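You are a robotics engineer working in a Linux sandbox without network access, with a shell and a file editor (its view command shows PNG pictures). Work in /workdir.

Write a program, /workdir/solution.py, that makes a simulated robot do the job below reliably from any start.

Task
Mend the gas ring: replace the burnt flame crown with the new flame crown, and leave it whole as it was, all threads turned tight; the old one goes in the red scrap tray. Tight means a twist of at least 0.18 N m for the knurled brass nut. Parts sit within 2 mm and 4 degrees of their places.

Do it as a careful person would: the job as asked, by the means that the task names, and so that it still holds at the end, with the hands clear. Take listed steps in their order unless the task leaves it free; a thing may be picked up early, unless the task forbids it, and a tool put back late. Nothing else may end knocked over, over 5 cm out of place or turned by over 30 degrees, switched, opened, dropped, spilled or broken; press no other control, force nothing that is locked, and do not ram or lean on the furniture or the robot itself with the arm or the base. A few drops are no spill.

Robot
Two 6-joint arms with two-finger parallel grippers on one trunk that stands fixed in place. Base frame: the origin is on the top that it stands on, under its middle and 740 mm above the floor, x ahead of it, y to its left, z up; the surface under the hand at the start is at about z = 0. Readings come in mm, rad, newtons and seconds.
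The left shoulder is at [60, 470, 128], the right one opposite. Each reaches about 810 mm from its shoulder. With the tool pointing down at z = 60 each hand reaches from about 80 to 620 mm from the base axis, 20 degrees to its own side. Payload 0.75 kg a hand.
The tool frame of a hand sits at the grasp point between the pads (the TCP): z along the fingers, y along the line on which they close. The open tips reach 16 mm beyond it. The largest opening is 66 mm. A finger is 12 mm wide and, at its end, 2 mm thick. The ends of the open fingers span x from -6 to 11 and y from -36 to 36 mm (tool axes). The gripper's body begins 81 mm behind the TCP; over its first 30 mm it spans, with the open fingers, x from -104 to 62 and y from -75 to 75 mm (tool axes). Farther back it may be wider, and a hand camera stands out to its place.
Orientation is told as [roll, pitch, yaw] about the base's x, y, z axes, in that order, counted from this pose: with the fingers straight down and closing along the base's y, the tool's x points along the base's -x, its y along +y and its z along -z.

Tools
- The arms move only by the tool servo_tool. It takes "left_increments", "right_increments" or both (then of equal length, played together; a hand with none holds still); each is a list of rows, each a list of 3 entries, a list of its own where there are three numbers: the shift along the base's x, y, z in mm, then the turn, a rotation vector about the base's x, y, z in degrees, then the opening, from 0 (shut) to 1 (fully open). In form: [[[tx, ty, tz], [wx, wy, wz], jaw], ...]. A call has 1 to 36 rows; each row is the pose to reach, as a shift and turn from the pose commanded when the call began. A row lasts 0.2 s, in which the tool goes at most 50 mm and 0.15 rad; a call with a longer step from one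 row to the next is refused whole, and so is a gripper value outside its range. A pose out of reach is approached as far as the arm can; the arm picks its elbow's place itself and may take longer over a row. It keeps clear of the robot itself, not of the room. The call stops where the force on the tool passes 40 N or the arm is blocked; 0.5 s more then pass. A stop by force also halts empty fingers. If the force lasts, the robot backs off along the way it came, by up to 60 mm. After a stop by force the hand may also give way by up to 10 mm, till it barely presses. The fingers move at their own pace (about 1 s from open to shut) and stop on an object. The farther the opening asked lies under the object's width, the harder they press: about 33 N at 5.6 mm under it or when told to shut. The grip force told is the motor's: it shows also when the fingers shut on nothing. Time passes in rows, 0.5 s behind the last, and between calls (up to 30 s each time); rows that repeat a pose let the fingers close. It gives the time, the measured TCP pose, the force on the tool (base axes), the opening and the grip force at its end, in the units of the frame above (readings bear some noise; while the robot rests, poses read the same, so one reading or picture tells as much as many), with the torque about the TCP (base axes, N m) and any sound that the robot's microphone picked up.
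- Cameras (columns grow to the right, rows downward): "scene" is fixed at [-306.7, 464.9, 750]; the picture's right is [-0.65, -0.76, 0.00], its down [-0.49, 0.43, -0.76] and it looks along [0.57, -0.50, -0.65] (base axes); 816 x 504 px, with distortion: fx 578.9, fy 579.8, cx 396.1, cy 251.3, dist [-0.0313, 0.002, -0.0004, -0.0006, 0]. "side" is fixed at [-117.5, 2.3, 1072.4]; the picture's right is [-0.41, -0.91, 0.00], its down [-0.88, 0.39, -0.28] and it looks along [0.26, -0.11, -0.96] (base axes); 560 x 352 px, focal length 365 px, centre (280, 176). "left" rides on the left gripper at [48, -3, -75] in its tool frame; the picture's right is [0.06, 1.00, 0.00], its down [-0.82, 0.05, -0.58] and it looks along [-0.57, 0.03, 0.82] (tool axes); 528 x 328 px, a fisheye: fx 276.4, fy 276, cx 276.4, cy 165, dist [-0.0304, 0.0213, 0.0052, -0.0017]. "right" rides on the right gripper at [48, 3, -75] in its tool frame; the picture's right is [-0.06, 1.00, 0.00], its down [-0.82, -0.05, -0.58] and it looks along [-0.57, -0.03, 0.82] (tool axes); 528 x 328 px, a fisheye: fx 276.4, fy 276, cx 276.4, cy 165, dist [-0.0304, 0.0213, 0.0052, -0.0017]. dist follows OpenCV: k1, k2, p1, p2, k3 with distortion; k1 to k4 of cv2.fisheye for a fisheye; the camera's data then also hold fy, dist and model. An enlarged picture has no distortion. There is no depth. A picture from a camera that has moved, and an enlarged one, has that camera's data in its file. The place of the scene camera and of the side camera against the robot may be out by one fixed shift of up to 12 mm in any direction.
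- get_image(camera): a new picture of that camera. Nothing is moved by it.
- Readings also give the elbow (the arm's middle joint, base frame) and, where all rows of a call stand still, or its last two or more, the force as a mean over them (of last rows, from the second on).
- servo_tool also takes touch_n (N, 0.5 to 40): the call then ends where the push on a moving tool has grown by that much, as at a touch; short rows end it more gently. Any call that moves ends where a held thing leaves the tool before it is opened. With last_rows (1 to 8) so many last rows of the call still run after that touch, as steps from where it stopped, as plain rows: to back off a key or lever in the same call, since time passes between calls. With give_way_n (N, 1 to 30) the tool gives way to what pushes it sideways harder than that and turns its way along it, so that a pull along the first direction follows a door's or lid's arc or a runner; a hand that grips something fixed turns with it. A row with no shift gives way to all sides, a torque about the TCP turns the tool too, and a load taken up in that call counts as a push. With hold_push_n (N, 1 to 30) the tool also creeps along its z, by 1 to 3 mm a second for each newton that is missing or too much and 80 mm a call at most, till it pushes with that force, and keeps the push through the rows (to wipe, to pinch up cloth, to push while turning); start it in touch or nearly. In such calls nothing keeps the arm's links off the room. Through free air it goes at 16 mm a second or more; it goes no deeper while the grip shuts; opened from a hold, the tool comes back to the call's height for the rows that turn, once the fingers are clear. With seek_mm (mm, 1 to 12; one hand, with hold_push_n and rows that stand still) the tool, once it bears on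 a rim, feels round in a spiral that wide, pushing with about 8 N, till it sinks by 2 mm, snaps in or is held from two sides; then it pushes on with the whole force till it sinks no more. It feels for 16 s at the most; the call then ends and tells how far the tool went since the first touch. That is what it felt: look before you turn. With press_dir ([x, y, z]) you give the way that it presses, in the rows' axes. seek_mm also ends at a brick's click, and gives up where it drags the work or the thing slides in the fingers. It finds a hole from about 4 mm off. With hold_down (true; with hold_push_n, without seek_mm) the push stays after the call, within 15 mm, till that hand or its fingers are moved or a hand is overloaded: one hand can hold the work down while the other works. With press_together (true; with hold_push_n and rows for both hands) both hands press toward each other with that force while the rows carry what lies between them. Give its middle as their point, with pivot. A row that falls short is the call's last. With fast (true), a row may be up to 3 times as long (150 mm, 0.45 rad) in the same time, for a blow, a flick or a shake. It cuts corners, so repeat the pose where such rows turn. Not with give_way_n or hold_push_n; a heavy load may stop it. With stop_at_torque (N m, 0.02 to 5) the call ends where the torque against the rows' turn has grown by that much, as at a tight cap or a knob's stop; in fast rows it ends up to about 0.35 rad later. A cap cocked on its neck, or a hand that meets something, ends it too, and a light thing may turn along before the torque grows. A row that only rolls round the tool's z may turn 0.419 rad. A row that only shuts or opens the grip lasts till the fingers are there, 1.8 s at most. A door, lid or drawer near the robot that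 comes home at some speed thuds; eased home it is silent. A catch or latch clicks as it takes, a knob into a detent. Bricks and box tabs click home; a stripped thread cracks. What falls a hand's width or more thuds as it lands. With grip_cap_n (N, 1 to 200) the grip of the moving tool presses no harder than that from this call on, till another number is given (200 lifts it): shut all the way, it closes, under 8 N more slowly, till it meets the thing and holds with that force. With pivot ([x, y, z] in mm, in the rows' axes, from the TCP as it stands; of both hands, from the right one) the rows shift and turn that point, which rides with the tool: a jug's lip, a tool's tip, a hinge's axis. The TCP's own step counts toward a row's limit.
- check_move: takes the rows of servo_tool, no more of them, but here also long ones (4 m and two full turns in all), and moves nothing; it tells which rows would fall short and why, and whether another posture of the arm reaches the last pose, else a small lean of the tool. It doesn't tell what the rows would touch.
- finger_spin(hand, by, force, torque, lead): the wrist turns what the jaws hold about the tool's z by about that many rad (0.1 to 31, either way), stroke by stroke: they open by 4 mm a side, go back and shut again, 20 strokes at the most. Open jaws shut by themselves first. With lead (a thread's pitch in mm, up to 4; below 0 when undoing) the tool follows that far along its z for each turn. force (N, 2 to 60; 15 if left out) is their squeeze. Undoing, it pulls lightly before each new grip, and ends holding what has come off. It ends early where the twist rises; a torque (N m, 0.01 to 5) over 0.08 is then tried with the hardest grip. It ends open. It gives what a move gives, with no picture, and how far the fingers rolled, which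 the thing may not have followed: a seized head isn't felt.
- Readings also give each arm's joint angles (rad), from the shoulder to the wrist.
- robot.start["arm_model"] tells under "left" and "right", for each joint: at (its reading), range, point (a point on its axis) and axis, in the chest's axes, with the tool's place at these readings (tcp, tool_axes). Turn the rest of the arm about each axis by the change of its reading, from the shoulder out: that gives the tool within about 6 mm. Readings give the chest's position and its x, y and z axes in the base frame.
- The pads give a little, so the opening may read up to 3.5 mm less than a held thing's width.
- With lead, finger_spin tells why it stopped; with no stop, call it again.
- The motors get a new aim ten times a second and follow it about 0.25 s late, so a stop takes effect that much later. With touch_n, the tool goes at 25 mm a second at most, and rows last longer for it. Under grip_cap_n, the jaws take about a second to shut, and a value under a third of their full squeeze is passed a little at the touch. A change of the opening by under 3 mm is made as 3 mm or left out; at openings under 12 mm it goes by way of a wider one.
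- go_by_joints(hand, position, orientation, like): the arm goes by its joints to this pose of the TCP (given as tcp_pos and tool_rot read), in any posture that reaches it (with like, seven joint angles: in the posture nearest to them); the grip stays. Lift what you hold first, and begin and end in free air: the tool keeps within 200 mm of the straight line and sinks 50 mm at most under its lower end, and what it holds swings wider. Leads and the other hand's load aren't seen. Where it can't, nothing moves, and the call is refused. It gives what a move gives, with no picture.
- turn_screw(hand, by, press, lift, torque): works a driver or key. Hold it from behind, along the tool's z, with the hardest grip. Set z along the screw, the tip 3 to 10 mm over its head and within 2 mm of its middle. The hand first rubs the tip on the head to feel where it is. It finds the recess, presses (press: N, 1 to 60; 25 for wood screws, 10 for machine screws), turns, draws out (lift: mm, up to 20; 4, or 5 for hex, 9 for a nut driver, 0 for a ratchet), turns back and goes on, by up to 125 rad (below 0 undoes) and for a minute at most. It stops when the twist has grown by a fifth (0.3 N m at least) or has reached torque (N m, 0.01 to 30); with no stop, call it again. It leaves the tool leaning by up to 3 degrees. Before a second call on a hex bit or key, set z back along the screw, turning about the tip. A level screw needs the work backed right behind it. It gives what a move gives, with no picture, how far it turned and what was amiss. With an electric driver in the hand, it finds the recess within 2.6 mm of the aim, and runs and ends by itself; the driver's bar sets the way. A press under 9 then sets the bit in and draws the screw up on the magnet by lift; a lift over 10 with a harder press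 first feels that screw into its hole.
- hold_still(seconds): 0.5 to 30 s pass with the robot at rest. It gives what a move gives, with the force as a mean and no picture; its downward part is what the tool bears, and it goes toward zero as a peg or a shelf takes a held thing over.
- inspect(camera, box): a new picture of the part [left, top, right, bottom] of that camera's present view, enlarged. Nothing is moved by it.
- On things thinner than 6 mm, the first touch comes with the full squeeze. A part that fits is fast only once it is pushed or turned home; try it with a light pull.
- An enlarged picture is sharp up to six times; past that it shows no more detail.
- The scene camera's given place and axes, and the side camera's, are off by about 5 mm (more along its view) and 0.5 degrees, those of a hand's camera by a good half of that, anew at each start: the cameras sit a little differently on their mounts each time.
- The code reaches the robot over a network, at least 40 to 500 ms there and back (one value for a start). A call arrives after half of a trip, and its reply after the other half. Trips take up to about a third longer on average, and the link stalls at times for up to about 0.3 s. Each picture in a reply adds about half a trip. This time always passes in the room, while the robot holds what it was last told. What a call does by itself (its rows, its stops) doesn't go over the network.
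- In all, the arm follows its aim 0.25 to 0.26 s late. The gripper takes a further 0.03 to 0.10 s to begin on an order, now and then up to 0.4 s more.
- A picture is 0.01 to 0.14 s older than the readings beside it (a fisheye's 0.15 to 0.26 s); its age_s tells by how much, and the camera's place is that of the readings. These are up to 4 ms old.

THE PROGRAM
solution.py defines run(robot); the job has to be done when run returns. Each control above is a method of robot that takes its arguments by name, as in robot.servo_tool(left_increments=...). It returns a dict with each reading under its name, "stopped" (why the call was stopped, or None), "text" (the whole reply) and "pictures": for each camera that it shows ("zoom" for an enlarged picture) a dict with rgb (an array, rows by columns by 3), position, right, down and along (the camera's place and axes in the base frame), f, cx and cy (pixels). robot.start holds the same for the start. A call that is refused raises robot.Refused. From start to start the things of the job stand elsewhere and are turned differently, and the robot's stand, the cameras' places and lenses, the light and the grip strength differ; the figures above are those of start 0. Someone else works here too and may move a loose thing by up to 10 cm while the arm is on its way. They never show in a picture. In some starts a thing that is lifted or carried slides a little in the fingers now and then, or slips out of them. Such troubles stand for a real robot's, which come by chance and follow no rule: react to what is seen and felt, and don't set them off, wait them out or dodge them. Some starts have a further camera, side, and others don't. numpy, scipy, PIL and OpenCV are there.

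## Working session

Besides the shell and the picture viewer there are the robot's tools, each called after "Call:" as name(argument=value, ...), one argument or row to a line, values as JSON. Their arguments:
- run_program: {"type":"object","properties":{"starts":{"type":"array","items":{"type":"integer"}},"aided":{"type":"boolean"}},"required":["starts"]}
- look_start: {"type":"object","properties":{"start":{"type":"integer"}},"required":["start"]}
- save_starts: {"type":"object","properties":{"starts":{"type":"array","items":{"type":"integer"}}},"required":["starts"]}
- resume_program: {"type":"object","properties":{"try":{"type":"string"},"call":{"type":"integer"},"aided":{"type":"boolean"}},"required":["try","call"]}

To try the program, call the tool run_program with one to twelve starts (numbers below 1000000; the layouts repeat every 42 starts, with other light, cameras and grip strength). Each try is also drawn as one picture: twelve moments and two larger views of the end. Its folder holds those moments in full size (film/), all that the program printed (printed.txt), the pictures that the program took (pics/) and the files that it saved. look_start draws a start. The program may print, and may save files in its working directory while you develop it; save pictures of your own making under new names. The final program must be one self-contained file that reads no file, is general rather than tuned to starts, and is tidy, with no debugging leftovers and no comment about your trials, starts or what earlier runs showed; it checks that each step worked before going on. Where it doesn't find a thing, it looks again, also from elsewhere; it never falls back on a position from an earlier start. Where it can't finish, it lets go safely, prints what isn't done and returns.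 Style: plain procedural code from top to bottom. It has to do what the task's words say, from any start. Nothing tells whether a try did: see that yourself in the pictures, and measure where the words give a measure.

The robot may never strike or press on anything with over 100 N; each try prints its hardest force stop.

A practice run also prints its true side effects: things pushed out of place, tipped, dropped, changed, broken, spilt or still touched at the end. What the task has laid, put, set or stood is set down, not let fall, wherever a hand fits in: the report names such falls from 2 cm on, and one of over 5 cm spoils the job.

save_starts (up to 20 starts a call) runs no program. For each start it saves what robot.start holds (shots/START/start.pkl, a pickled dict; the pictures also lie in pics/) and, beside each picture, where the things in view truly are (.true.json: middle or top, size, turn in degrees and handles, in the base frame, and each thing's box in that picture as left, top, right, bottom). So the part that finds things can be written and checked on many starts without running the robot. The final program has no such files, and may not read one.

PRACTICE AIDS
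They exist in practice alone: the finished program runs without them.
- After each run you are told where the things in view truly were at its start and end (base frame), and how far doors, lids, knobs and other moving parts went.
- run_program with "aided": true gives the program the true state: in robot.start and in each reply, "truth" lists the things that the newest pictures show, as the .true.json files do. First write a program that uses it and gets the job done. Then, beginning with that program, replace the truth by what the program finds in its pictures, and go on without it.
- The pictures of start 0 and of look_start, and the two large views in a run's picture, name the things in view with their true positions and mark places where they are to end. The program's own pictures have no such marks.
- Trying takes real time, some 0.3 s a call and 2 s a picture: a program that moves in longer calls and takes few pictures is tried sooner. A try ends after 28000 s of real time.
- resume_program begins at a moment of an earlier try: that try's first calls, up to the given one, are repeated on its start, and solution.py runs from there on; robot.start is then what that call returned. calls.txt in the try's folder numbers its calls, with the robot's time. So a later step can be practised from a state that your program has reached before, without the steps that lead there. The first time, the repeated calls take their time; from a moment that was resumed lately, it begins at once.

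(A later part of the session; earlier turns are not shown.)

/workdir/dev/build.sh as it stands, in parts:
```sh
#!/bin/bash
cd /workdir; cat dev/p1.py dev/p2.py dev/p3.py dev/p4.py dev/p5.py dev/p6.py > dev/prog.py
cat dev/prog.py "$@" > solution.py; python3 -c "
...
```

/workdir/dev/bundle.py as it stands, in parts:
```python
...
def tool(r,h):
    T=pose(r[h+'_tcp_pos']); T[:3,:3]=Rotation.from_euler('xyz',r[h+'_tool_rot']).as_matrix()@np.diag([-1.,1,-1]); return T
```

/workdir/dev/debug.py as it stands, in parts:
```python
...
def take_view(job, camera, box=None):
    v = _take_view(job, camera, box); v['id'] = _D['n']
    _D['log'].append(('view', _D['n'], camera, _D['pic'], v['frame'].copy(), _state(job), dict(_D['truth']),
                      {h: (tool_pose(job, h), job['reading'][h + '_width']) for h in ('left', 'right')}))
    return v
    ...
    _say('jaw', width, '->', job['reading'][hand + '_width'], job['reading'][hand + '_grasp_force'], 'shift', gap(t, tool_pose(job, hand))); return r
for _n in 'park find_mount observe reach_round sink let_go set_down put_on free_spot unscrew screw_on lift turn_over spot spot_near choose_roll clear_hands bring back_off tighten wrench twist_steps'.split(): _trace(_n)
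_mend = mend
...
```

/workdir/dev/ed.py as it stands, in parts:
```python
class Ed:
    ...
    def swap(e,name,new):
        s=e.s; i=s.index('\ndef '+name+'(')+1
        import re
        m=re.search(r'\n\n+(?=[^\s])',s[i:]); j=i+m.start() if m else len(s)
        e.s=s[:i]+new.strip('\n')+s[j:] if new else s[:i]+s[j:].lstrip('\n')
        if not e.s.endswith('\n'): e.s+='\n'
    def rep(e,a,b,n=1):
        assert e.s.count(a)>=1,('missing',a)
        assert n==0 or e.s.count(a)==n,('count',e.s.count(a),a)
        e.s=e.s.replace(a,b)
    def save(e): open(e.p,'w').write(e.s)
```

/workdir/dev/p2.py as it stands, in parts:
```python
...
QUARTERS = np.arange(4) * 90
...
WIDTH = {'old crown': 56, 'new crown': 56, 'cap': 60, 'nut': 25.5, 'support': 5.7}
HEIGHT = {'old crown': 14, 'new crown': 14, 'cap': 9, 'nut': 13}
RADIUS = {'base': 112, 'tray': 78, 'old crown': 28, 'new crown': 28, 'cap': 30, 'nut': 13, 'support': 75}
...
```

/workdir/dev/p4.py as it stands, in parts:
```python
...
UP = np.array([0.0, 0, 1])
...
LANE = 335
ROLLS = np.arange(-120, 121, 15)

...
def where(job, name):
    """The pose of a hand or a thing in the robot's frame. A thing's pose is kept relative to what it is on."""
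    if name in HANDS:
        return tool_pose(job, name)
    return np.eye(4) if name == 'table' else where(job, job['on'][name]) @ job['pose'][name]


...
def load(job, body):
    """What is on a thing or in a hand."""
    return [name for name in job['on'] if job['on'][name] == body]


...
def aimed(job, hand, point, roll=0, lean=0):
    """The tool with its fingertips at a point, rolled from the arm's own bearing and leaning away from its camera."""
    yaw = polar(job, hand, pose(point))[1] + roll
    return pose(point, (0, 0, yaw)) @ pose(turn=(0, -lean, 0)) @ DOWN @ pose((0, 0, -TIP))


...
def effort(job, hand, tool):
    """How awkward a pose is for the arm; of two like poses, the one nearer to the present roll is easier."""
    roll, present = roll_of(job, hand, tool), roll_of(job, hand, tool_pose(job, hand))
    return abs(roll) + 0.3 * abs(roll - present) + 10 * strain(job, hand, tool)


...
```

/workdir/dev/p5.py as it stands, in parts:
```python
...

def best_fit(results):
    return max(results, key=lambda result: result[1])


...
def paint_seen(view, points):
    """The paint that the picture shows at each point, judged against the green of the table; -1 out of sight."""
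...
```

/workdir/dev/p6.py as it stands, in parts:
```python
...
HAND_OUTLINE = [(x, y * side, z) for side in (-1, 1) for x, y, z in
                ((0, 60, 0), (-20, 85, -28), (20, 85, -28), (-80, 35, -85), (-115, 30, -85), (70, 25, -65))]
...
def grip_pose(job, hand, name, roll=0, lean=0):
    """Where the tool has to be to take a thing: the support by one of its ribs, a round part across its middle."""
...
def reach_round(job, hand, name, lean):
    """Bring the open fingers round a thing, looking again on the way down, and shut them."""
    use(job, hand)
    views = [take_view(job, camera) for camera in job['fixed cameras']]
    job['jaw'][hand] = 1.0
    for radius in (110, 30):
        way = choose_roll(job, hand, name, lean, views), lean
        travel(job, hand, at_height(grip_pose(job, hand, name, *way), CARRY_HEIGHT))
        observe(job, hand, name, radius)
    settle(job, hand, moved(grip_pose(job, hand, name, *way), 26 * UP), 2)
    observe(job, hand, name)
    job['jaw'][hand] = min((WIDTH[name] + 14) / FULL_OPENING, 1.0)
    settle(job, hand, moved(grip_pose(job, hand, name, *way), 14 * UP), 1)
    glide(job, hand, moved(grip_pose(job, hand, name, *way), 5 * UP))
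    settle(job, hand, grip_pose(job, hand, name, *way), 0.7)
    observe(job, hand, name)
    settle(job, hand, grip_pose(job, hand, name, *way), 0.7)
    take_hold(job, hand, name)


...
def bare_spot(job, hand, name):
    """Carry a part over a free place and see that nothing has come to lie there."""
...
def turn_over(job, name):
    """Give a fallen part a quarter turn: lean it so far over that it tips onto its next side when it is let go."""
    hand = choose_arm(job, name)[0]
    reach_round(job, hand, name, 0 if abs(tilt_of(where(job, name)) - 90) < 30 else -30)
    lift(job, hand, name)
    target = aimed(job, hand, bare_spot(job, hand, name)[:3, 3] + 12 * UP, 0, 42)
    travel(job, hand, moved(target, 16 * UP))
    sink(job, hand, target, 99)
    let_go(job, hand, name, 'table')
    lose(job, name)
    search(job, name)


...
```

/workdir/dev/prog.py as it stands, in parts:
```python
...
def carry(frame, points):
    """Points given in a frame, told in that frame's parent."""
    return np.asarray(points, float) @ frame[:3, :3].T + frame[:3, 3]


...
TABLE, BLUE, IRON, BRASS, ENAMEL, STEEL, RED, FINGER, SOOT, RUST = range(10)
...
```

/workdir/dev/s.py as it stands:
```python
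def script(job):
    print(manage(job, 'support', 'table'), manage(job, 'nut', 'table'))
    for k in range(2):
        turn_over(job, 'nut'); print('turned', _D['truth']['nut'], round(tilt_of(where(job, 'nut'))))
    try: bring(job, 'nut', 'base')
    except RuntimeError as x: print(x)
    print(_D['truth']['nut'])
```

```bash
cd /workdir; export OPENBLAS_NUM_THREADS=1; for s in 0 8; do n=$(grep -m1 TROUBLE runs/027_start$s/trace.txt | awk '{print $1}'); awk -v n=$n '$1>=n-14 && $1<=n+1' runs/027_start$s/trace.txt | grep -v -E "fit |trim" | cut -c1-170 | tail -14; python3 dev/steps.py runs/027_start$s right $((n-12)) $((n+1)) | cut -c1-170; done
```

```text
  93     jaw 0 -> 24.9 32.5 shift [-0.2 -0.1 -1.1  0.   0.   0. ]
  93     twist_steps  right 2.50 13
 101         TRUE ring ([269.0, -57.0], [0.0, 81.0], -117.0, 0)
 101         TRUE cap ([286.0, -21.0], [60.0, 69.0], -115.0, 0)
 101         TRUE nut ([287.0, -21.0], [69.0, 82.0], -113.0, 0)
 101         TRUE old crown ([286.0, -21.0], [46.0, 60.0], -115.0, 0)
 103         TRUE nut ([287.0, -21.0], [69.0, 82.0], -112.0, 0)
 104         TRUE nut ([287.0, -21.0], [69.0, 82.0], -110.0, 0)
 105         TRUE cap ([286.0, -22.0], [60.0, 69.0], -115.0, 0)
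 105         TRUE nut ([287.0, -21.0], [69.0, 82.0], -117.0, 0)
 105      STOPPED servo_tool stopped in row 2 (right hand): the force on the tool passed its limit at 40 N (the readings are from after the stop); the commanded pose is n
 105   TROUBLE stopped in row 2 (right hand): the force on the tool passed its limit at 40 N (the readings are from after the stop); the commanded pose is now the measure
 105  back_off 
 106   jaw 75.9 -> 65.9 0.1 shift [0. 0. 0. 0. 0. 0.]
93 1.3 3 cmd [  0.0   0.0   0.0   0.0   0.0   0.0] mov [ -0.2  -0.1  -1.1   0.0   0.0   0.0] F [  0.9   2.8   6.3] 24.9
94 1.2 3 cmd [  0.0   0.0   0.0   0.1   0.1   2.5] mov [  0.1   0.3   0.0   0.3   0.2   1.8] F [  0.2   3.5   7.4] 24.9
95 1.1 3 cmd [  0.0   0.0   0.0   0.1   0.1   2.5] mov [  0.1  -0.4   0.0  -0.0   0.1   2.3] F [ -3.0  -1.2   1.8] 24.9
96 1.2 3 cmd [  0.0   0.0   0.0   0.1   0.1   2.5] mov [  0.1   0.1   0.0   0.2   0.1   2.5] F [ -1.1   0.1   3.4] 24.7
97 1.1 3 cmd [  0.0   0.0   0.0   0.1   0.1   2.5] mov [  0.4  -0.4   0.1  -0.0   0.1   2.8] F [ -2.0  -2.1   1.7] 24.5
98 1.2 3 cmd [  0.0   0.0   0.0   0.1   0.1   2.5] mov [  0.1   0.4  -0.1   0.3   0.1   2.3] F [  0.3   2.8   6.9] 24.3
99 1.1 3 cmd [  0.0   0.0   0.0   0.1   0.1   2.5] mov [  0.2  -0.3   0.0   0.1   0.1   2.2] F [ -1.2  -2.4   2.1] 24.3
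100 1.2 3 cmd [  0.0   0.0   0.0   0.1   0.1   2.5] mov [  0.2  -0.4   0.1   0.1   0.3   2.4] F [ -1.6  -1.7   2.1] 24.3
101 1.1 3 cmd [  0.0   0.0   0.0   0.1   0.1   2.5] mov [  0.3   0.1  -0.4   0.2  -0.0   2.5] F [  0.0   2.8   4.9] 24.3
102 1.1 3 cmd [  0.0   0.0   0.0   0.1   0.1   2.5] mov [  0.3  -0.3   0.1   0.2   0.2   2.4] F [ -1.6  -1.2   2.1] 24.3
103 1.2 3 cmd [  0.0   0.0   0.0   0.1   0.1   2.5] mov [  0.1   0.0  -0.1   0.1   0.1   2.0] F [  1.5   2.7   7.3] 24.3
104 1.1 3 cmd [  0.0   0.0   0.0   0.1   0.1   2.5] mov [  0.1   0.1  -0.1   0.2  -0.0   2.7] F [ -0.7   1.5   4.6] 24.3
105 0.9 3 cmd [  0.0   0.0   0.0   0.1   0.1   2.5] mov [  0.0  -0.2   0.4  -0.0  -0.0   0.4] F [  1.0   0.6   2.1] 24.9
106 1.3 0 cmd [  0.0   0.0   0.0   0.0   0.0   0.0] mov [  0.0   0.0   0.0   0.0   0.0  -0.0] F [  1.8   0.7   1.4] 24.9
 169       TRUE nut ([189.0, -37.0], [75.0, 88.0], -150.0, 0)
 169    jaw 0 -> 24.5 32.9 shift [-0.1   0.4   0.2   0.02  0.05  0.  ]
 169   lift  right nut
 170       TRUE nut ([188.0, -37.0], [77.0, 90.0], -150.0, 0)
 171       TRUE nut ([188.0, -37.0], [78.0, 92.0], -150.0, 0)
 172       TRUE nut ([188.0, -37.0], [81.0, 95.0], -150.0, 1)
 173       TRUE nut ([189.0, -36.0], [86.0, 99.0], -150.0, 1)
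 174       TRUE nut ([188.0, -37.0], [89.0, 103.0], -150.0, 1)
 175       TRUE nut ([188.0, -36.0], [94.0, 108.0], -150.0, 1)
 176       TRUE nut ([189.0, -37.0], [75.0, 88.0], -147.0, 0)
 176    STOPPED servo_tool stopped in row 3 (right hand): the held thing left the tool; the commanded pose is now the measured one
 176   TROUBLE the nut slipped out of the fingers
 176  back_off 
 177   jaw 76.1 -> 66.1 0.1 shift [0. 0. 0. 0. 0. 0.]
164 1.7 3 cmd [  0.7   2.7  -2.4   0.5  -0.1  -0.0] mov [  1.4   1.7  -0.1   0.5  -0.4  -0.4] F [  0.3  -0.4   0.9] 38.1
165 1.2 3 cmd [ -0.7   1.0  -2.3   0.0   0.3   0.0] mov [ -1.2   1.5   0.1   0.4   0.4  -0.1] F [  0.4  -0.3   0.8] 38.1
166 1.2 3 cmd [  0.5  -0.5  -1.9  -1.4  -0.2   0.6] mov [  1.2  -3.2  -3.3  -1.6  -0.2   0.2] F [ -0.4  -4.6   0.2] 38.1
167 1.1 3 cmd [ -0.7   2.7   0.0   0.8   0.2  -0.0] mov [ -0.1   2.6  -0.3   0.3   0.1  -0.1] F [ -0.3  -3.6   0.6] 38.1
168 1.2 3 cmd [ -0.6   0.1   2.2   0.3   0.1   0.0] mov [ -0.4   0.5   0.1   0.2   0.1  -0.1] F [  0.0  -2.7  -0.8] 38.1
169 1.4 3 cmd [  0.0   0.0   0.0   0.0   0.0   0.0] mov [ -0.1   0.4   0.2   0.0   0.1   0.0] F [ -0.9  -3.5  -1.2] 24.5
170 1.2 3 cmd [  0.0   0.0   5.0   0.0   0.0   0.0] mov [ -0.1  -0.7   2.1  -0.3   0.1   0.1] F [ -0.4  -2.3  -3.2] 24.5
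171 1.1 3 cmd [  0.1   0.5   5.0   0.1  -0.0  -0.0] mov [ -0.2   0.2   1.3  -0.1   0.1  -0.1] F [  0.6   0.4  -1.5] 24.5
172 1.2 3 cmd [  0.2   0.3   5.0   0.1  -0.1  -0.0] mov [  0.1   0.2   3.3  -0.2   0.1   0.2] F [  0.1  -1.3  -3.0] 24.5
173 1.2 3 cmd [  0.1   0.2   5.0   0.1  -0.0  -0.0] mov [  0.1   1.1   4.4   0.0   0.0   0.0] F [  0.4   0.1  -2.5] 24.5
174 1.1 3 cmd [  0.1  -0.6   5.0  -0.2  -0.0   0.0] mov [ -0.4  -0.6   3.3  -0.2   0.0  -0.0] F [  1.0   0.5  -2.8] 24.5
175 1.2 3 cmd [  0.3  -0.1   5.0  -0.0  -0.1   0.0] mov [  0.2   0.2   5.3   0.0   0.0   0.0] F [  0.3   1.1  -2.2] 24.5
176 1.4 3 cmd [  0.2  -0.3   5.0  -0.1  -0.1   0.0] mov [ -0.1   0.0   5.1  -0.0   0.0   0.1] F [  0.3   0.5  -2.4] 0.0
177 1.2 0 cmd [  0.0   0.0   0.0   0.0   0.0   0.0] mov [ -0.4   0.3   0.1   0.1   0.1  -0.1] F [  0.4   1.1  -0.2] 0.0
```

View /workdir/runs/027_start0/film.png

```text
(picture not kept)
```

```bash
cd /workdir; export OPENBLAS_NUM_THREADS=1; python3 - <<'E'
import sys; sys.path.insert(0,'dev')
from ed import Ed
e=Ed('dev/p2.py')
e.rep("HEIGHT = {'old crown': 14, 'new crown': 14, 'cap': 9, 'nut': 13}","HEIGHT = {'base': 81, 'tray': 25, 'old crown': 14, 'new crown': 14, 'cap': 9, 'nut': 13, 'support': 38}")
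e.save()
e=Ed('dev/p4.py'); e.rep("np.arange(-120, 121, 15)","np.arange(-150, 151, 15)"); e.save()
e=Ed('dev/p6.py')
e.swap('choose_roll','''def crowding(job, name, tools, views):
    """A cost for each pose: for having the hand near other things, or where no view shows bare table behind it."""
    points = np.array([carry(tool, HAND_OUTLINE) for tool in tools])
    cost = 20 * np.all([paint_seen(view, points) != TABLE for view in views], 0)
    for other in set(load(job, 'table')) - {name}:
        x, y, z = np.moveaxis(points - where(job, other)[:3, 3], -1, 0)
        cost += 150 * ((np.hypot(x, y) < RADIUS[other]) & (z < HEIGHT[other] + 10))
    return cost.sum(1)


def choose_roll(job, hand, name, lean, views):
    """An easy roll that takes the thing squarely and leaves the hand room."""
    rolls = QUARTERS if name == 'support' else ROLLS
    tools = [grip_pose(job, hand, name, roll, lean) for roll in rolls]
    cost = [effort(job, hand, tool) + 5000 * max(abs(tool[:, 1] @ where(job, name)[:, 2]) - 0.1, 0) for tool in tools]
    if job['on'][name] == 'table' and name != 'support':
        cost += crowding(job, name, tools, views)
    return rolls[np.argmin(cost)]
''')
e.rep('''    target = aimed(job, hand, bare_spot(job, hand, name)[:3, 3] + 12 * UP, 0, 42)
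''','''    place = bare_spot(job, hand, name)[:3, 3]
    tools = [aimed(job, hand, place + 12 * UP, roll, 42) for roll in ROLLS]
    cost = crowding(job, name, tools, fixed_views(job)) + [effort(job, hand, tool) for tool in tools]
    target = tools[np.argmin(cost)]
''')
e.rep("views = [take_view(job, camera) for camera in job['fixed cameras']]","views = fixed_views(job)")
e.save()
e=Ed('dev/p5.py')
e.rep('''def best_fit(''','''def fixed_views(job):
    return [take_view(job, camera) for camera in job['fixed cameras']]


def best_fit(''')
e.save()
E
dev/build.sh dev/debug.py dev/s.py
```

```text
1160 dev/prog.py
unused: ['run'] long lines: []
```

Call:
run_program(
  starts=[0,8],
  aided=true,
)

```text
start 0: the program ran to its end; ended at 311 s after 251 calls; force stops 0; side effects: gr leaflet is still touched; picture: runs/028_start0/film.png
truly, at the start (base frame, mm): cast iron gas ring middle [268.0, -57.0, 41.0], turned -117.0 degrees; new flame crown middle [196.0, 329.0, 7.0], turned 173.0 degrees; enamel burner cap middle [287.0, -21.0, 65.0], turned -117.0 degrees; pan support middle [287.0, -21.0, 75.0], turned -117.0 degrees; knurled brass nut middle [287.0, -21.0, 76.0], turned -117.0 degrees; burnt flame crown middle [287.0, -21.0, 53.0], turned -117.0 degrees; scrap top [304.0, -487.0, 4.0], turned -72.0 degrees; leaflet middle [534.0, -191.0, 133.0], turned -88.0 degrees; red scrap tray middle [304.0, -487.0, 13.0], turned -72.0 degrees
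truly, at the end (base frame, mm): cast iron gas ring middle [268.0, -57.0, 41.0], turned -117.0 degrees; new flame crown middle [196.0, 329.0, 7.0], turned 173.0 degrees; enamel burner cap middle [286.0, -21.0, 65.0], turned -117.0 degrees; pan support middle [90.0, -137.0, 19.0], turned -116.0 degrees; knurled brass nut middle [328.0, -203.0, 7.0], turned 117.0 degrees; burnt flame crown middle [286.0, -21.0, 53.0], turned -117.0 degrees; scrap top [304.0, -487.0, 4.0], turned -72.0 degrees; leaflet middle [534.0, -191.0, 133.0], turned -88.0 degrees; red scrap tray middle [304.0, -487.0, 13.0], turned -72.0 degrees; short mould end middle [360.0, 482.0, 35.0], turned 0.0 degrees; short mould end middle [360.0, 538.0, 35.0], turned 0.0 degrees; draining block middle [360.0, 510.0, 10.0], turned -90.0 degrees
True True
RuntimeError: the hand met something
calls 251 cpu 15

start 8: the program ran to its end; ended at 337 s after 267 calls; force stops 0; side effects: none; picture: runs/028_start8/film.png
truly, at the start (base frame, mm): cast iron gas ring middle [218.0, -65.0, 41.0], turned -44.0 degrees; new flame crown middle [324.0, 211.0, 7.0], turned 53.0 degrees; enamel burner cap middle [189.0, -37.0, 65.0], turned -44.0 degrees; pan support middle [189.0, -37.0, 75.0], turned -44.0 degrees; knurled brass nut middle [189.0, -37.0, 76.0], turned -44.0 degrees; burnt flame crown middle [189.0, -37.0, 53.0], turned -44.0 degrees; scrap top [292.0, -403.0, 4.0], turned -85.0 degrees; leaflet middle [569.0, -122.0, 133.0], turned -99.0 degrees; red scrap tray middle [292.0, -403.0, 13.0], turned -85.0 degrees
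truly, at the end (base frame, mm): cast iron gas ring middle [217.0, -66.0, 41.0], turned -44.0 degrees; new flame crown middle [324.0, 211.0, 7.0], turned 53.0 degrees; enamel burner cap middle [189.0, -38.0, 65.0], turned -44.0 degrees; pan support middle [156.0, -258.0, 19.0], turned -43.0 degrees; knurled brass nut middle [312.0, -235.0, 7.0], turned 151.0 degrees; burnt flame crown middle [189.0, -38.0, 53.0], turned -44.0 degrees; scrap top [292.0, -403.0, 4.0], turned -85.0 degrees; red scrap tray middle [292.0, -403.0, 13.0], turned -85.0 degrees; leaflet middle [569.0, -122.0, 133.0], turned -99.0 degrees; short mould end middle [360.0, 582.0, 35.0], turned 0.0 degrees; draining block middle [360.0, 610.0, 10.0], turned -90.0 degrees; short mould end middle [360.0, 638.0, 35.0], turned 0.0 degrees
Bringing the support to the table: the support slipped out of the fingers.
True True
RuntimeError: the hand met something
calls 267 cpu 26
```

```bash
cd /workdir; ls dev runs | head -80; wc -l dev/p*.py; cat dev/build.sh; cat dev/s.py
```

```text
dev:
an1.py
base.py
build.sh
bundle.py
creep.py
debug.py
ed.py
exp1.py
exp2.py
exp3.py
exp4.py
exp5.py
fit1.py
fit2.py
fit3.py
fit3.txt
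fit4.py
fit5.py
fit6.py
g6.pkl
geo.py
gf.json
lg.py
lint.py
m1.png
margins.py
mkresume.py
mont.py
obs3.pkl
obs4.pkl
old
p1.py
p2.py
p3.py
p4.py
p5.py
p6.py
plot.py
prog.py
r.py
s.py
steps.py
sum.sh
t.py
table.py
tobs.py
tspot.py
vis.py

runs:
003_start1
004_start0
005_start0
005_start6
006_start6
007_start6
008_start18
008_start5
008_start8
009_start11
009_start12
009_start14
009_start17
009_start20
009_start24
009_start5
009_start7
010_start0
010_start3
010_start9
011_start0
012_start0
013_start0
014_start0
015_start0
016_start0
016_start29
016_start3
017_start0
   103 dev/p1.py
    61 dev/p2.py
   184 dev/p3.py
   181 dev/p4.py
   221 dev/p5.py
   410 dev/p6.py
    25 dev/plot.py
  1160 dev/prog.py
  2345 total
#!/bin/bash
cd /workdir; cat dev/p1.py dev/p2.py dev/p3.py dev/p4.py dev/p5.py dev/p6.py > dev/prog.py
cat dev/prog.py "$@" > solution.py; python3 -c "
import ast;ast.parse(open('solution.py').read())"; wc -l dev/prog.py
python3 dev/lint.py dev/prog.py
def script(job):
    print(manage(job, 'support', 'table'), manage(job, 'nut', 'table'))
    for k in range(2):
        turn_over(job, 'nut'); print('turned', _D['truth']['nut'], round(tilt_of(where(job, 'nut'))))
    try: bring(job, 'nut', 'base')
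    except RuntimeError as x: print(x)
    print(_D['truth']['nut'])
```

```bash
cd /workdir; cat dev/p6.py
```

```text
# ---------------------------------------------------------------- picking and placing

ENTRY = {'support': 6, 'new crown': 8, 'cap': 21, 'nut': 6}
PAD_MIDDLE = 2
HAND_OUTLINE = [(x, y * side, z) for side in (-1, 1) for x, y, z in
                ((0, 60, 0), (-20, 85, -28), (20, 85, -28), (-80, 35, -85), (-115, 30, -85), (70, 25, -65))]
WORK_AREA = np.mgrid[60:331:10, -400:401:10, 0:1].reshape(3, -1).T


def choose_arm(job, *names):
    """The hand, and the least lean, with which all these things are in reach."""
    frames = [where(job, name) for name in names if name != 'table']
    hand = min(HANDS, key=lambda side: max(polar(job, side, frame)[0] for frame in frames))
    far = max(frames, key=lambda frame: polar(job, hand, frame)[0])[:3, 3]
    return hand, min(range(0, 41, 10), key=lambda lean: lean + 5 * strain(job, hand, aimed(job, hand, far, 0, lean)))


def grip_pose(job, hand, name, roll=0, lean=0):
    """Where the tool has to be to take a thing: the support by one of its ribs, a round part across its middle."""
    frame = where(job, name)
    if name == 'support':
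        return frame @ pose(turn=roll * UP) @ pose((33, 0, 36)) @ DOWN
    tips = frame[:3, 3] + (frame[:3, 2] - UP) * HEIGHT[name] / 2 + UP * (1.5 + lean / 12)
    return aimed(job, hand, tips, roll, lean) @ pose((-PAD_MIDDLE, 0, 0))


def crowding(job, name, tools, views):
    """A cost for each pose: for having the hand near other things, or where no view shows bare table behind it."""
    points = np.array([carry(tool, HAND_OUTLINE) for tool in tools])
    cost = 20 * np.all([paint_seen(view, points) != TABLE for view in views], 0)
    for other in set(load(job, 'table')) - {name}:
        x, y, z = np.moveaxis(points - where(job, other)[:3, 3], -1, 0)
        cost += 150 * ((np.hypot(x, y) < RADIUS[other]) & (z < HEIGHT[other] + 10))
    return cost.sum(1)


def choose_roll(job, hand, name, lean, views):
    """An easy roll that takes the thing squarely and leaves the hand room."""
    rolls = QUARTERS if name == 'support' else ROLLS
    tools = [grip_pose(job, hand, name, roll, lean) for roll in rolls]
    cost = [effort(job, hand, tool) + 5000 * max(abs(tool[:, 1] @ where(job, name)[:, 2]) - 0.1, 0) for tool in tools]
    if job['on'][name] == 'table' and name != 'support':
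        cost += crowding(job, name, tools, views)
    return rolls[np.argmin(cost)]


def reach_round(job, hand, name, lean):
    """Bring the open fingers round a thing, looking again on the way down, and shut them."""
    use(job, hand)
    views = fixed_views(job)
    job['jaw'][hand] = 1.0
    for radius in (110, 30):
        way = choose_roll(job, hand, name, lean, views), lean
        travel(job, hand, at_height(grip_pose(job, hand, name, *way), CARRY_HEIGHT))
        observe(job, hand, name, radius)
    settle(job, hand, moved(grip_pose(job, hand, name, *way), 26 * UP), 2)
    observe(job, hand, name)
    job['jaw'][hand] = min((WIDTH[name] + 14) / FULL_OPENING, 1.0)
    settle(job, hand, moved(grip_pose(job, hand, name, *way), 14 * UP), 1)
    glide(job, hand, moved(grip_pose(job, hand, name, *way), 5 * UP))
    settle(job, hand, grip_pose(job, hand, name, *way), 0.7)
    observe(job, hand, name)
    settle(job, hand, grip_pose(job, hand, name, *way), 0.7)
    take_hold(job, hand, name)


def take_hold(job, hand, name):
    set_jaw(job, hand, 0)
    require(grips(job, hand, name), f'the fingers did not close on the {name}')


def lift(job, hand, name):
    """Draw a gripped part straight up, in short steps till it is clear."""
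    start = tool_pose(job, hand)
    body, frame = job['on'][name], where(job, name)
    note(job, name, hand, frame)
    for _ in range(14):
        error = gap(tool_pose(job, hand), start)
        if error[2] < -20:
            break
        servo(job, hand, [np.r_[5 * UP, 0, 0, 0] + swing(job, hand, error[:3] * [0.7, 0.7, 0])])
        if push(job, hand) < -11:
            sink(job, hand, start, 99)
            note(job, name, body, frame)
            require(False, f'the {name} does not come off')
    settle(job, hand, at_height(start, CARRY_HEIGHT), 4)


def sink(job, hand, target, free):
    """Lower the tool in short steps till it bears on something, steering while it is `free` mm above the target."""
    start = max(job['reading'][hand + '_wrist_force'][2], 1.5)
    for _ in range(30):
        error = gap(tool_pose(job, hand), target)
        steer = swing(job, hand, error[:3] * [0.8, 0.8, 0]) * (-error[2] > free)
        servo(job, hand, [np.r_[-2.5 * UP, 0, 0, 0] + steer])
        if job['reading'][hand + '_wrist_force'][2] > start + 5:
            break
    return tool_pose(job, hand)[2, 3] - target[2, 3]


def let_go(job, hand, name, body):
    """Leave a part that bears on something."""
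    note(job, name, body, where(job, name))
    servo(job, hand, [np.r_[4 * UP, 0, 0, 0]])
    set_jaw(job, hand, WIDTH[name] + 14)
    settle(job, hand, moved(tool_pose(job, hand), 35 * UP), 4)
    set_jaw(job, hand, FULL_OPENING)


def carry_pose(job, hand, name, frame):
    """The easiest tool pose that has the held part at a pose; a round part may be turned about its axis."""
    angles = [0] if name == 'support' else range(0, 360, 15)
    return easiest(job, hand, [frame @ pose(turn=angle * UP) @ inv(job['pose'][name]) for angle in angles])


def free_spot(job, hand, name, taken):
    """A place on the table near the base and in easy reach, away from all known things and the points taken."""
    base = where(job, 'base')
    blocks = [(where(job, other)[:3, 3], RADIUS[other]) for other in load(job, 'table')]
    blocks += [(carry(base, (140, 0, 0)), 35), (np.zeros(3), 70), (job['shoulder'][hand] * [1, 1, 0], 130)]
    blocks += [(point, 0) for point in taken]
    room = np.min([np.linalg.norm(WORK_AREA - centre, axis=1) - radius for centre, radius in blocks], 0)
    reach = np.linalg.norm((WORK_AREA - job['shoulder'][hand])[:, :2], axis=1)
    cramped = np.maximum(max(RADIUS[name], 35) + 30 - room, 0) + np.maximum(reach - 480, 0)
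    shifts = WORK_AREA - base[:3, 3]
    return moved(base, shifts[np.argmin(np.linalg.norm(shifts, axis=1) + 20 * cramped)])


def bare_spot(job, hand, name):
    """Carry a part over a free place and see that nothing has come to lie there."""
    taken = []
    ticks = np.arange(-RADIUS[name] - 20, RADIUS[name] + 21, CELL)
    square = np.dstack(np.meshgrid(ticks, ticks, 0))
    for _ in range(4):
        frame = free_spot(job, hand, name, taken)
        tool = carry_pose(job, hand, name, frame)
        travel(job, hand, at_height(tool if tilt_of(tool) > 125 else aimed(job, hand, frame[:3, 3]), CARRY_HEIGHT))
        view, grid = observe(job, hand)[0], carry(frame, square)
        odd = (paint_seen(view, grid) > TABLE) & (np.linalg.norm(square, axis=2) < ticks[-1])
        odd[odd] = first_hits(view, surroundings(job), project(view, grid[odd]))[1] == TABLE
        odd = cv2.erode(np.uint8(odd), np.ones((2, 2))) > 0
        if odd.sum() < 12:
            return frame
        taken += list(grid[odd])
    require(False, 'there is no free place on the table')


def set_down(job, hand, name, goal):
    if goal == 'tray':
        travel(job, hand, at_height(carry_pose(job, hand, name, where(job, goal)), CARRY_HEIGHT))
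        observe(job, hand, goal, 110)
        travel(job, hand, carry_pose(job, hand, name, moved(where(job, goal), 45 * UP)))
        observe(job, hand, goal)
        frame = moved(where(job, goal), 4 * UP)
    else:
        frame = bare_spot(job, hand, name)
    target = carry_pose(job, hand, name, frame)
    settle(job, hand, moved(target, 14 * UP), 3)
    require(abs(sink(job, hand, target, 99)) < 12, f'the {name} does not come down flat')
    let_go(job, hand, name, goal)


def turn_over(job, name):
    """Give a fallen part a quarter turn: lean it so far over that it tips onto its next side when it is let go."""
    hand = choose_arm(job, name)[0]
    reach_round(job, hand, name, 0 if abs(tilt_of(where(job, name)) - 90) < 30 else -30)
    lift(job, hand, name)
    place = bare_spot(job, hand, name)[:3, 3]
    tools = [aimed(job, hand, place + 12 * UP, roll, 42) for roll in ROLLS]
    cost = crowding(job, name, tools, fixed_views(job)) + [effort(job, hand, tool) for tool in tools]
    target = tools[np.argmin(cost)]
    travel(job, hand, moved(target, 16 * UP))
    sink(job, hand, target, 99)
    let_go(job, hand, name, 'table')
    lose(job, name)
    search(job, name)


def seat_pose(job, hand, name, above=0):
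    """The tool pose that has the held part so far above where it comes to rest on the base."""
    height = SEAT[name] + THREAD * (name == 'nut') + above
    return carry_pose(job, hand, name, where(job, 'base') @ pose(height * UP))


def put_on(job, hand, name):
    """Line a part up over its seat by sight and lower it; where it lands on an edge, lift it and line it up anew."""
    for radius in (110, 30):
        travel(job, hand, at_height(seat_pose(job, hand, name), CARRY_HEIGHT))
        observe(job, hand, 'base', radius)
    for _ in range(5):
        for above, within in ((14, 1.5), (5, 0.8)):
            settle(job, hand, seat_pose(job, hand, name, ENTRY[name] + above), within)
            observe(job, hand, 'base')
        settle(job, hand, seat_pose(job, hand, name, ENTRY[name] + 3), 0.4)
        sink(job, hand, seat_pose(job, hand, name), ENTRY[name] - 2)
        observe(job, hand, 'base')
        if abs(gap(tool_pose(job, hand), seat_pose(job, hand, name))[2]) < 2:
            let_go(job, hand, name, 'base')
            return
        servo(job, hand, [np.r_[15 * UP, 0, 0, 0]])
    require(False, f'the {name} does not go into its seat')

# ---------------------------------------------------------------- turning the nut

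STROKE = 300
CLEAR_OF_NUT = 38
TIGHT = 0.18


def roll_wrist(job, hand, angle, rise=0, pace=22, **options):
    """Turn the last joint alone; a positive angle is anticlockwise from above."""
    axis = job['roll axis'][hand]
    servo(job, hand, np.linspace(0, np.r_[0, 0, rise, axis * angle], int(abs(angle) / pace) + 2)[1:], **options)


def find_roll_axis(job, hand, end):
    """The sagging tool isn't where it is commanded: learn the commanded axis from how free rolls wobble."""
    job['roll axis'][hand] = -tool_pose(job, hand)[:3, 2]
    for roll, gain, pace in ((-end, 1, 8), (0, 1, 22), (end, 0.5, 22)):
        before = tool_pose(job, hand)
        roll_wrist(job, hand, roll - roll_of(job, hand, before), pace=pace)
        after = tool_pose(job, hand)
        turn = (after @ inv(before))[:3, :3] - np.eye(3)
        job['roll axis'][hand] = unit(job['roll axis'][hand] - gain * np.linalg.pinv(turn, 0.1) @ turn @ after[:3, 2])


def wind_up(job, hand, roll):
    """Bring the hand over the nut with its wrist rolled to where a stroke begins."""
    use(job, hand)
    for radius in (110, 30):
        travel(job, hand, at_height(grip_pose(job, hand, 'nut'), CARRY_HEIGHT))
        observe(job, hand, 'nut', radius)
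    settle(job, hand, at_height(grip_pose(job, hand, 'nut'), 125), 2)
    find_roll_axis(job, hand, roll)
    set_jaw(job, hand, CLEAR_OF_NUT)
    settle(job, hand, aimed(job, hand, where(job, 'nut')[:3, 3] + 20 * UP, roll), 2)


def grip_nut(job, hand, aside=0, above=3.2):
    """Centre the open fingers on the nut at the wrist's present roll, and shut them."""
    observe(job, hand, 'nut')
    require(seated(job, 'nut'), 'the nut is not on its stud')
    roll = roll_of(job, hand, tool_pose(job, hand))
    settle(job, hand, aimed(job, hand, where(job, 'nut')[:3, 3] + above * UP, roll) @ pose((-aside, 0, 0)), 0.9)
    take_hold(job, hand, 'nut')


def twist_steps(job, hand, angle, count):
    """Roll in short steps while the fingers keep their hold: the torque (N m) against each step."""
    twists = []
    while len(twists) < count and job['reading'][hand + '_width'] > 23:
        roll_wrist(job, hand, angle)
        twists.append(np.sign(angle) * np.dot(job['reading'][hand + '_moment'], tool_pose(job, hand)[:3, 2]))
    return twists


def wrench(job, hand, sense):
    """A short, hard turn with the nut in the middle of the pads: the twist it bore, less the wrist's friction."""
    friction = np.mean(twist_steps(job, hand, 1.5 * sense, 4))
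    grip_nut(job, hand, 1.5)
    twists = twist_steps(job, hand, 2.5 * sense, 13)
    set_jaw(job, hand, CLEAR_OF_NUT)
    return np.convolve(twists + [0], np.ones(3) / 3).max() - friction


def unscrew(job, hand):
    """Undo the nut stroke by stroke till it is seen at the top of its thread, and take a fresh grip on it."""
    wind_up(job, hand, -STROKE / 2)
    if over_seat(job, 'nut') < 1.5:
        wrench(job, hand, 1)
    for _ in range(12):
        roll_wrist(job, hand, -STROKE / 2 - roll_of(job, hand, tool_pose(job, hand)))
        grip_nut(job, hand)
        roll_wrist(job, hand, STROKE, 0.8)
        set_jaw(job, hand, CLEAR_OF_NUT)
        if over_seat(job, 'nut') > THREAD - 0.4:
            break
    roll_wrist(job, hand, -STROKE / 2)
    grip_nut(job, hand, PAD_MIDDLE, 1.5)
    require(over_seat(job, 'nut') > THREAD - 1.5, 'the nut does not come loose')


def tighten(job, hand):
    """Wrench the seated nut with fresh grips till it has borne clearly more than the twist that is asked."""
    twists = []
    while len(twists) < 7 and sum(twist > TIGHT + 0.03 for twist in twists) < 3:
        twists.append(wrench(job, hand, -1))
    require(sorted(twists)[-2] > TIGHT, f'the nut bore only {max(twists):.2f} N m')


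def screw_on(job, hand):
    """Run the nut down stroke by stroke till it is felt and seen on the cap, and tighten it."""
    wind_up(job, hand, STROKE / 2)
    for _ in range(16):
        grip_nut(job, hand)
        roll_wrist(job, hand, -STROKE, -0.8, 22 if over_seat(job, 'nut') > 2 else 9, stop_at_torque=0.12)
        stopped = job['reading']['stopped']
        set_jaw(job, hand, CLEAR_OF_NUT)
        if not stopped:
            roll_wrist(job, hand, STROKE)
            continue
        wind_up(job, hand, STROKE / 2)
        observe(job, hand, 'nut')
        if over_seat(job, 'nut') < 1.2:
            return tighten(job, hand)
    require(False, 'the nut does not run down its thread')

# ---------------------------------------------------------------- the job

STEPS = [('support', 'table'), ('nut', 'table'), ('cap', 'table'), ('old crown', 'tray'),
         ('new crown', 'base'), ('cap', 'base'), ('nut', 'base'), ('support', 'base')]


def arrived(job, name, goal):
    if goal == 'base':
        return seated(job, name) and (name != 'support' or abs(yaw_of(job['pose'][name])) < 2.5)
    return job['on'][name] == goal and (goal == 'table' or job['pose'][name][2, 3] < 9)


def pick_up(job, name, goal):
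    hand, lean = choose_arm(job, name, goal)
    if name == 'nut' and seated(job, name):
        unscrew(job, hand)
    else:
        reach_round(job, hand, name, lean)
    lift(job, hand, name)


def bring(job, name, goal):
    """One step of the job, from wherever the part is now."""
    for hand in HANDS:
        if hand not in job['mount']:
            park(job, hand)
            find_mount(job, hand)
    for thing in ('base', 'tray', 'new crown', name):
        search(job, thing)
    if not arrived(job, name, goal):
        if job['on'][name] not in HANDS:
            if tilt_of(where(job, name)) > 60:
                turn_over(job, name)
            pick_up(job, name, goal)
        if goal == 'base':
            put_on(job, job['busy'], name)
        else:
            set_down(job, job['busy'], name, goal)
        observe(job, job['busy'], name)
        require(arrived(job, name, goal), f'the {name} does not lie right')
    if (name, goal) == ('nut', 'base'):
        screw_on(job, choose_arm(job, name)[0])


def back_off(job):
    """After a trouble: open the fingers unless they carry something, and rise."""
    for hand in HANDS:
        if not load(job, hand):
            set_jaw(job, hand, job['reading'][hand + '_width'] + 10)
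        tool = tool_pose(job, hand)
        glide(job, hand, at_height(tool, max(tool[2, 3], CARRY_HEIGHT)))
        if not load(job, hand):
            set_jaw(job, hand, FULL_OPENING)


def manage(job, name, goal):
    """Try a step a few times, backing off after each trouble. Tells whether it is done."""
    for attempt in range(6):
        try:
            if attempt:
                back_off(job)
            bring(job, name, goal)
            return True
        except (RuntimeError, job['robot'].Refused) as trouble:
            print(f'Bringing the {name} to the {goal}: {trouble}.')
    return False


def clear_hands(job):
    """Set down what is still held, and take the arm away from the work."""
    for _ in range(3):
        try:
            back_off(job)
            for name in load(job, job['busy']):
                set_down(job, job['busy'], name, 'table')
            return use(job, None)
        except (RuntimeError, job['robot'].Refused) as trouble:
            print(f'Clearing the hands: {trouble}.')
    print('Not done: the hands are not clear.')


def mend(job):
    steps = list(STEPS)
    while steps and manage(job, *steps[0]):
        del steps[0]
    clear_hands(job)
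    for name, goal in steps:
        print(f'Not done: bringing the {name} to the {goal}.')
    if not steps:
        print('The gas ring is mended.')


def run(robot):
    chest = np.array(robot.start['chest position'])
    stack = ('old crown', 'cap', 'nut', 'support')
    job = {'robot': robot, 'reading': robot.start, 'busy': None, 'jaw': dict.fromkeys(HANDS, 1.0),
           'shoulder': {hand: chest + robot.start['arm_model'][hand]['point'][1] for hand in HANDS},
           'mount': {}, 'trim': {hand: np.zeros((2, 3)) for hand in HANDS}, 'roll axis': dict.fromkeys(HANDS, UP),
           'fixed cameras': [camera for camera in ('side', 'scene') if camera in robot.start['pictures']],
           'lost': {'base', 'tray', 'new crown'},
           'on': dict.fromkeys(stack, 'base'), 'pose': {name: pose(SEAT[name] * UP) for name in stack}}
    mend(job)
```

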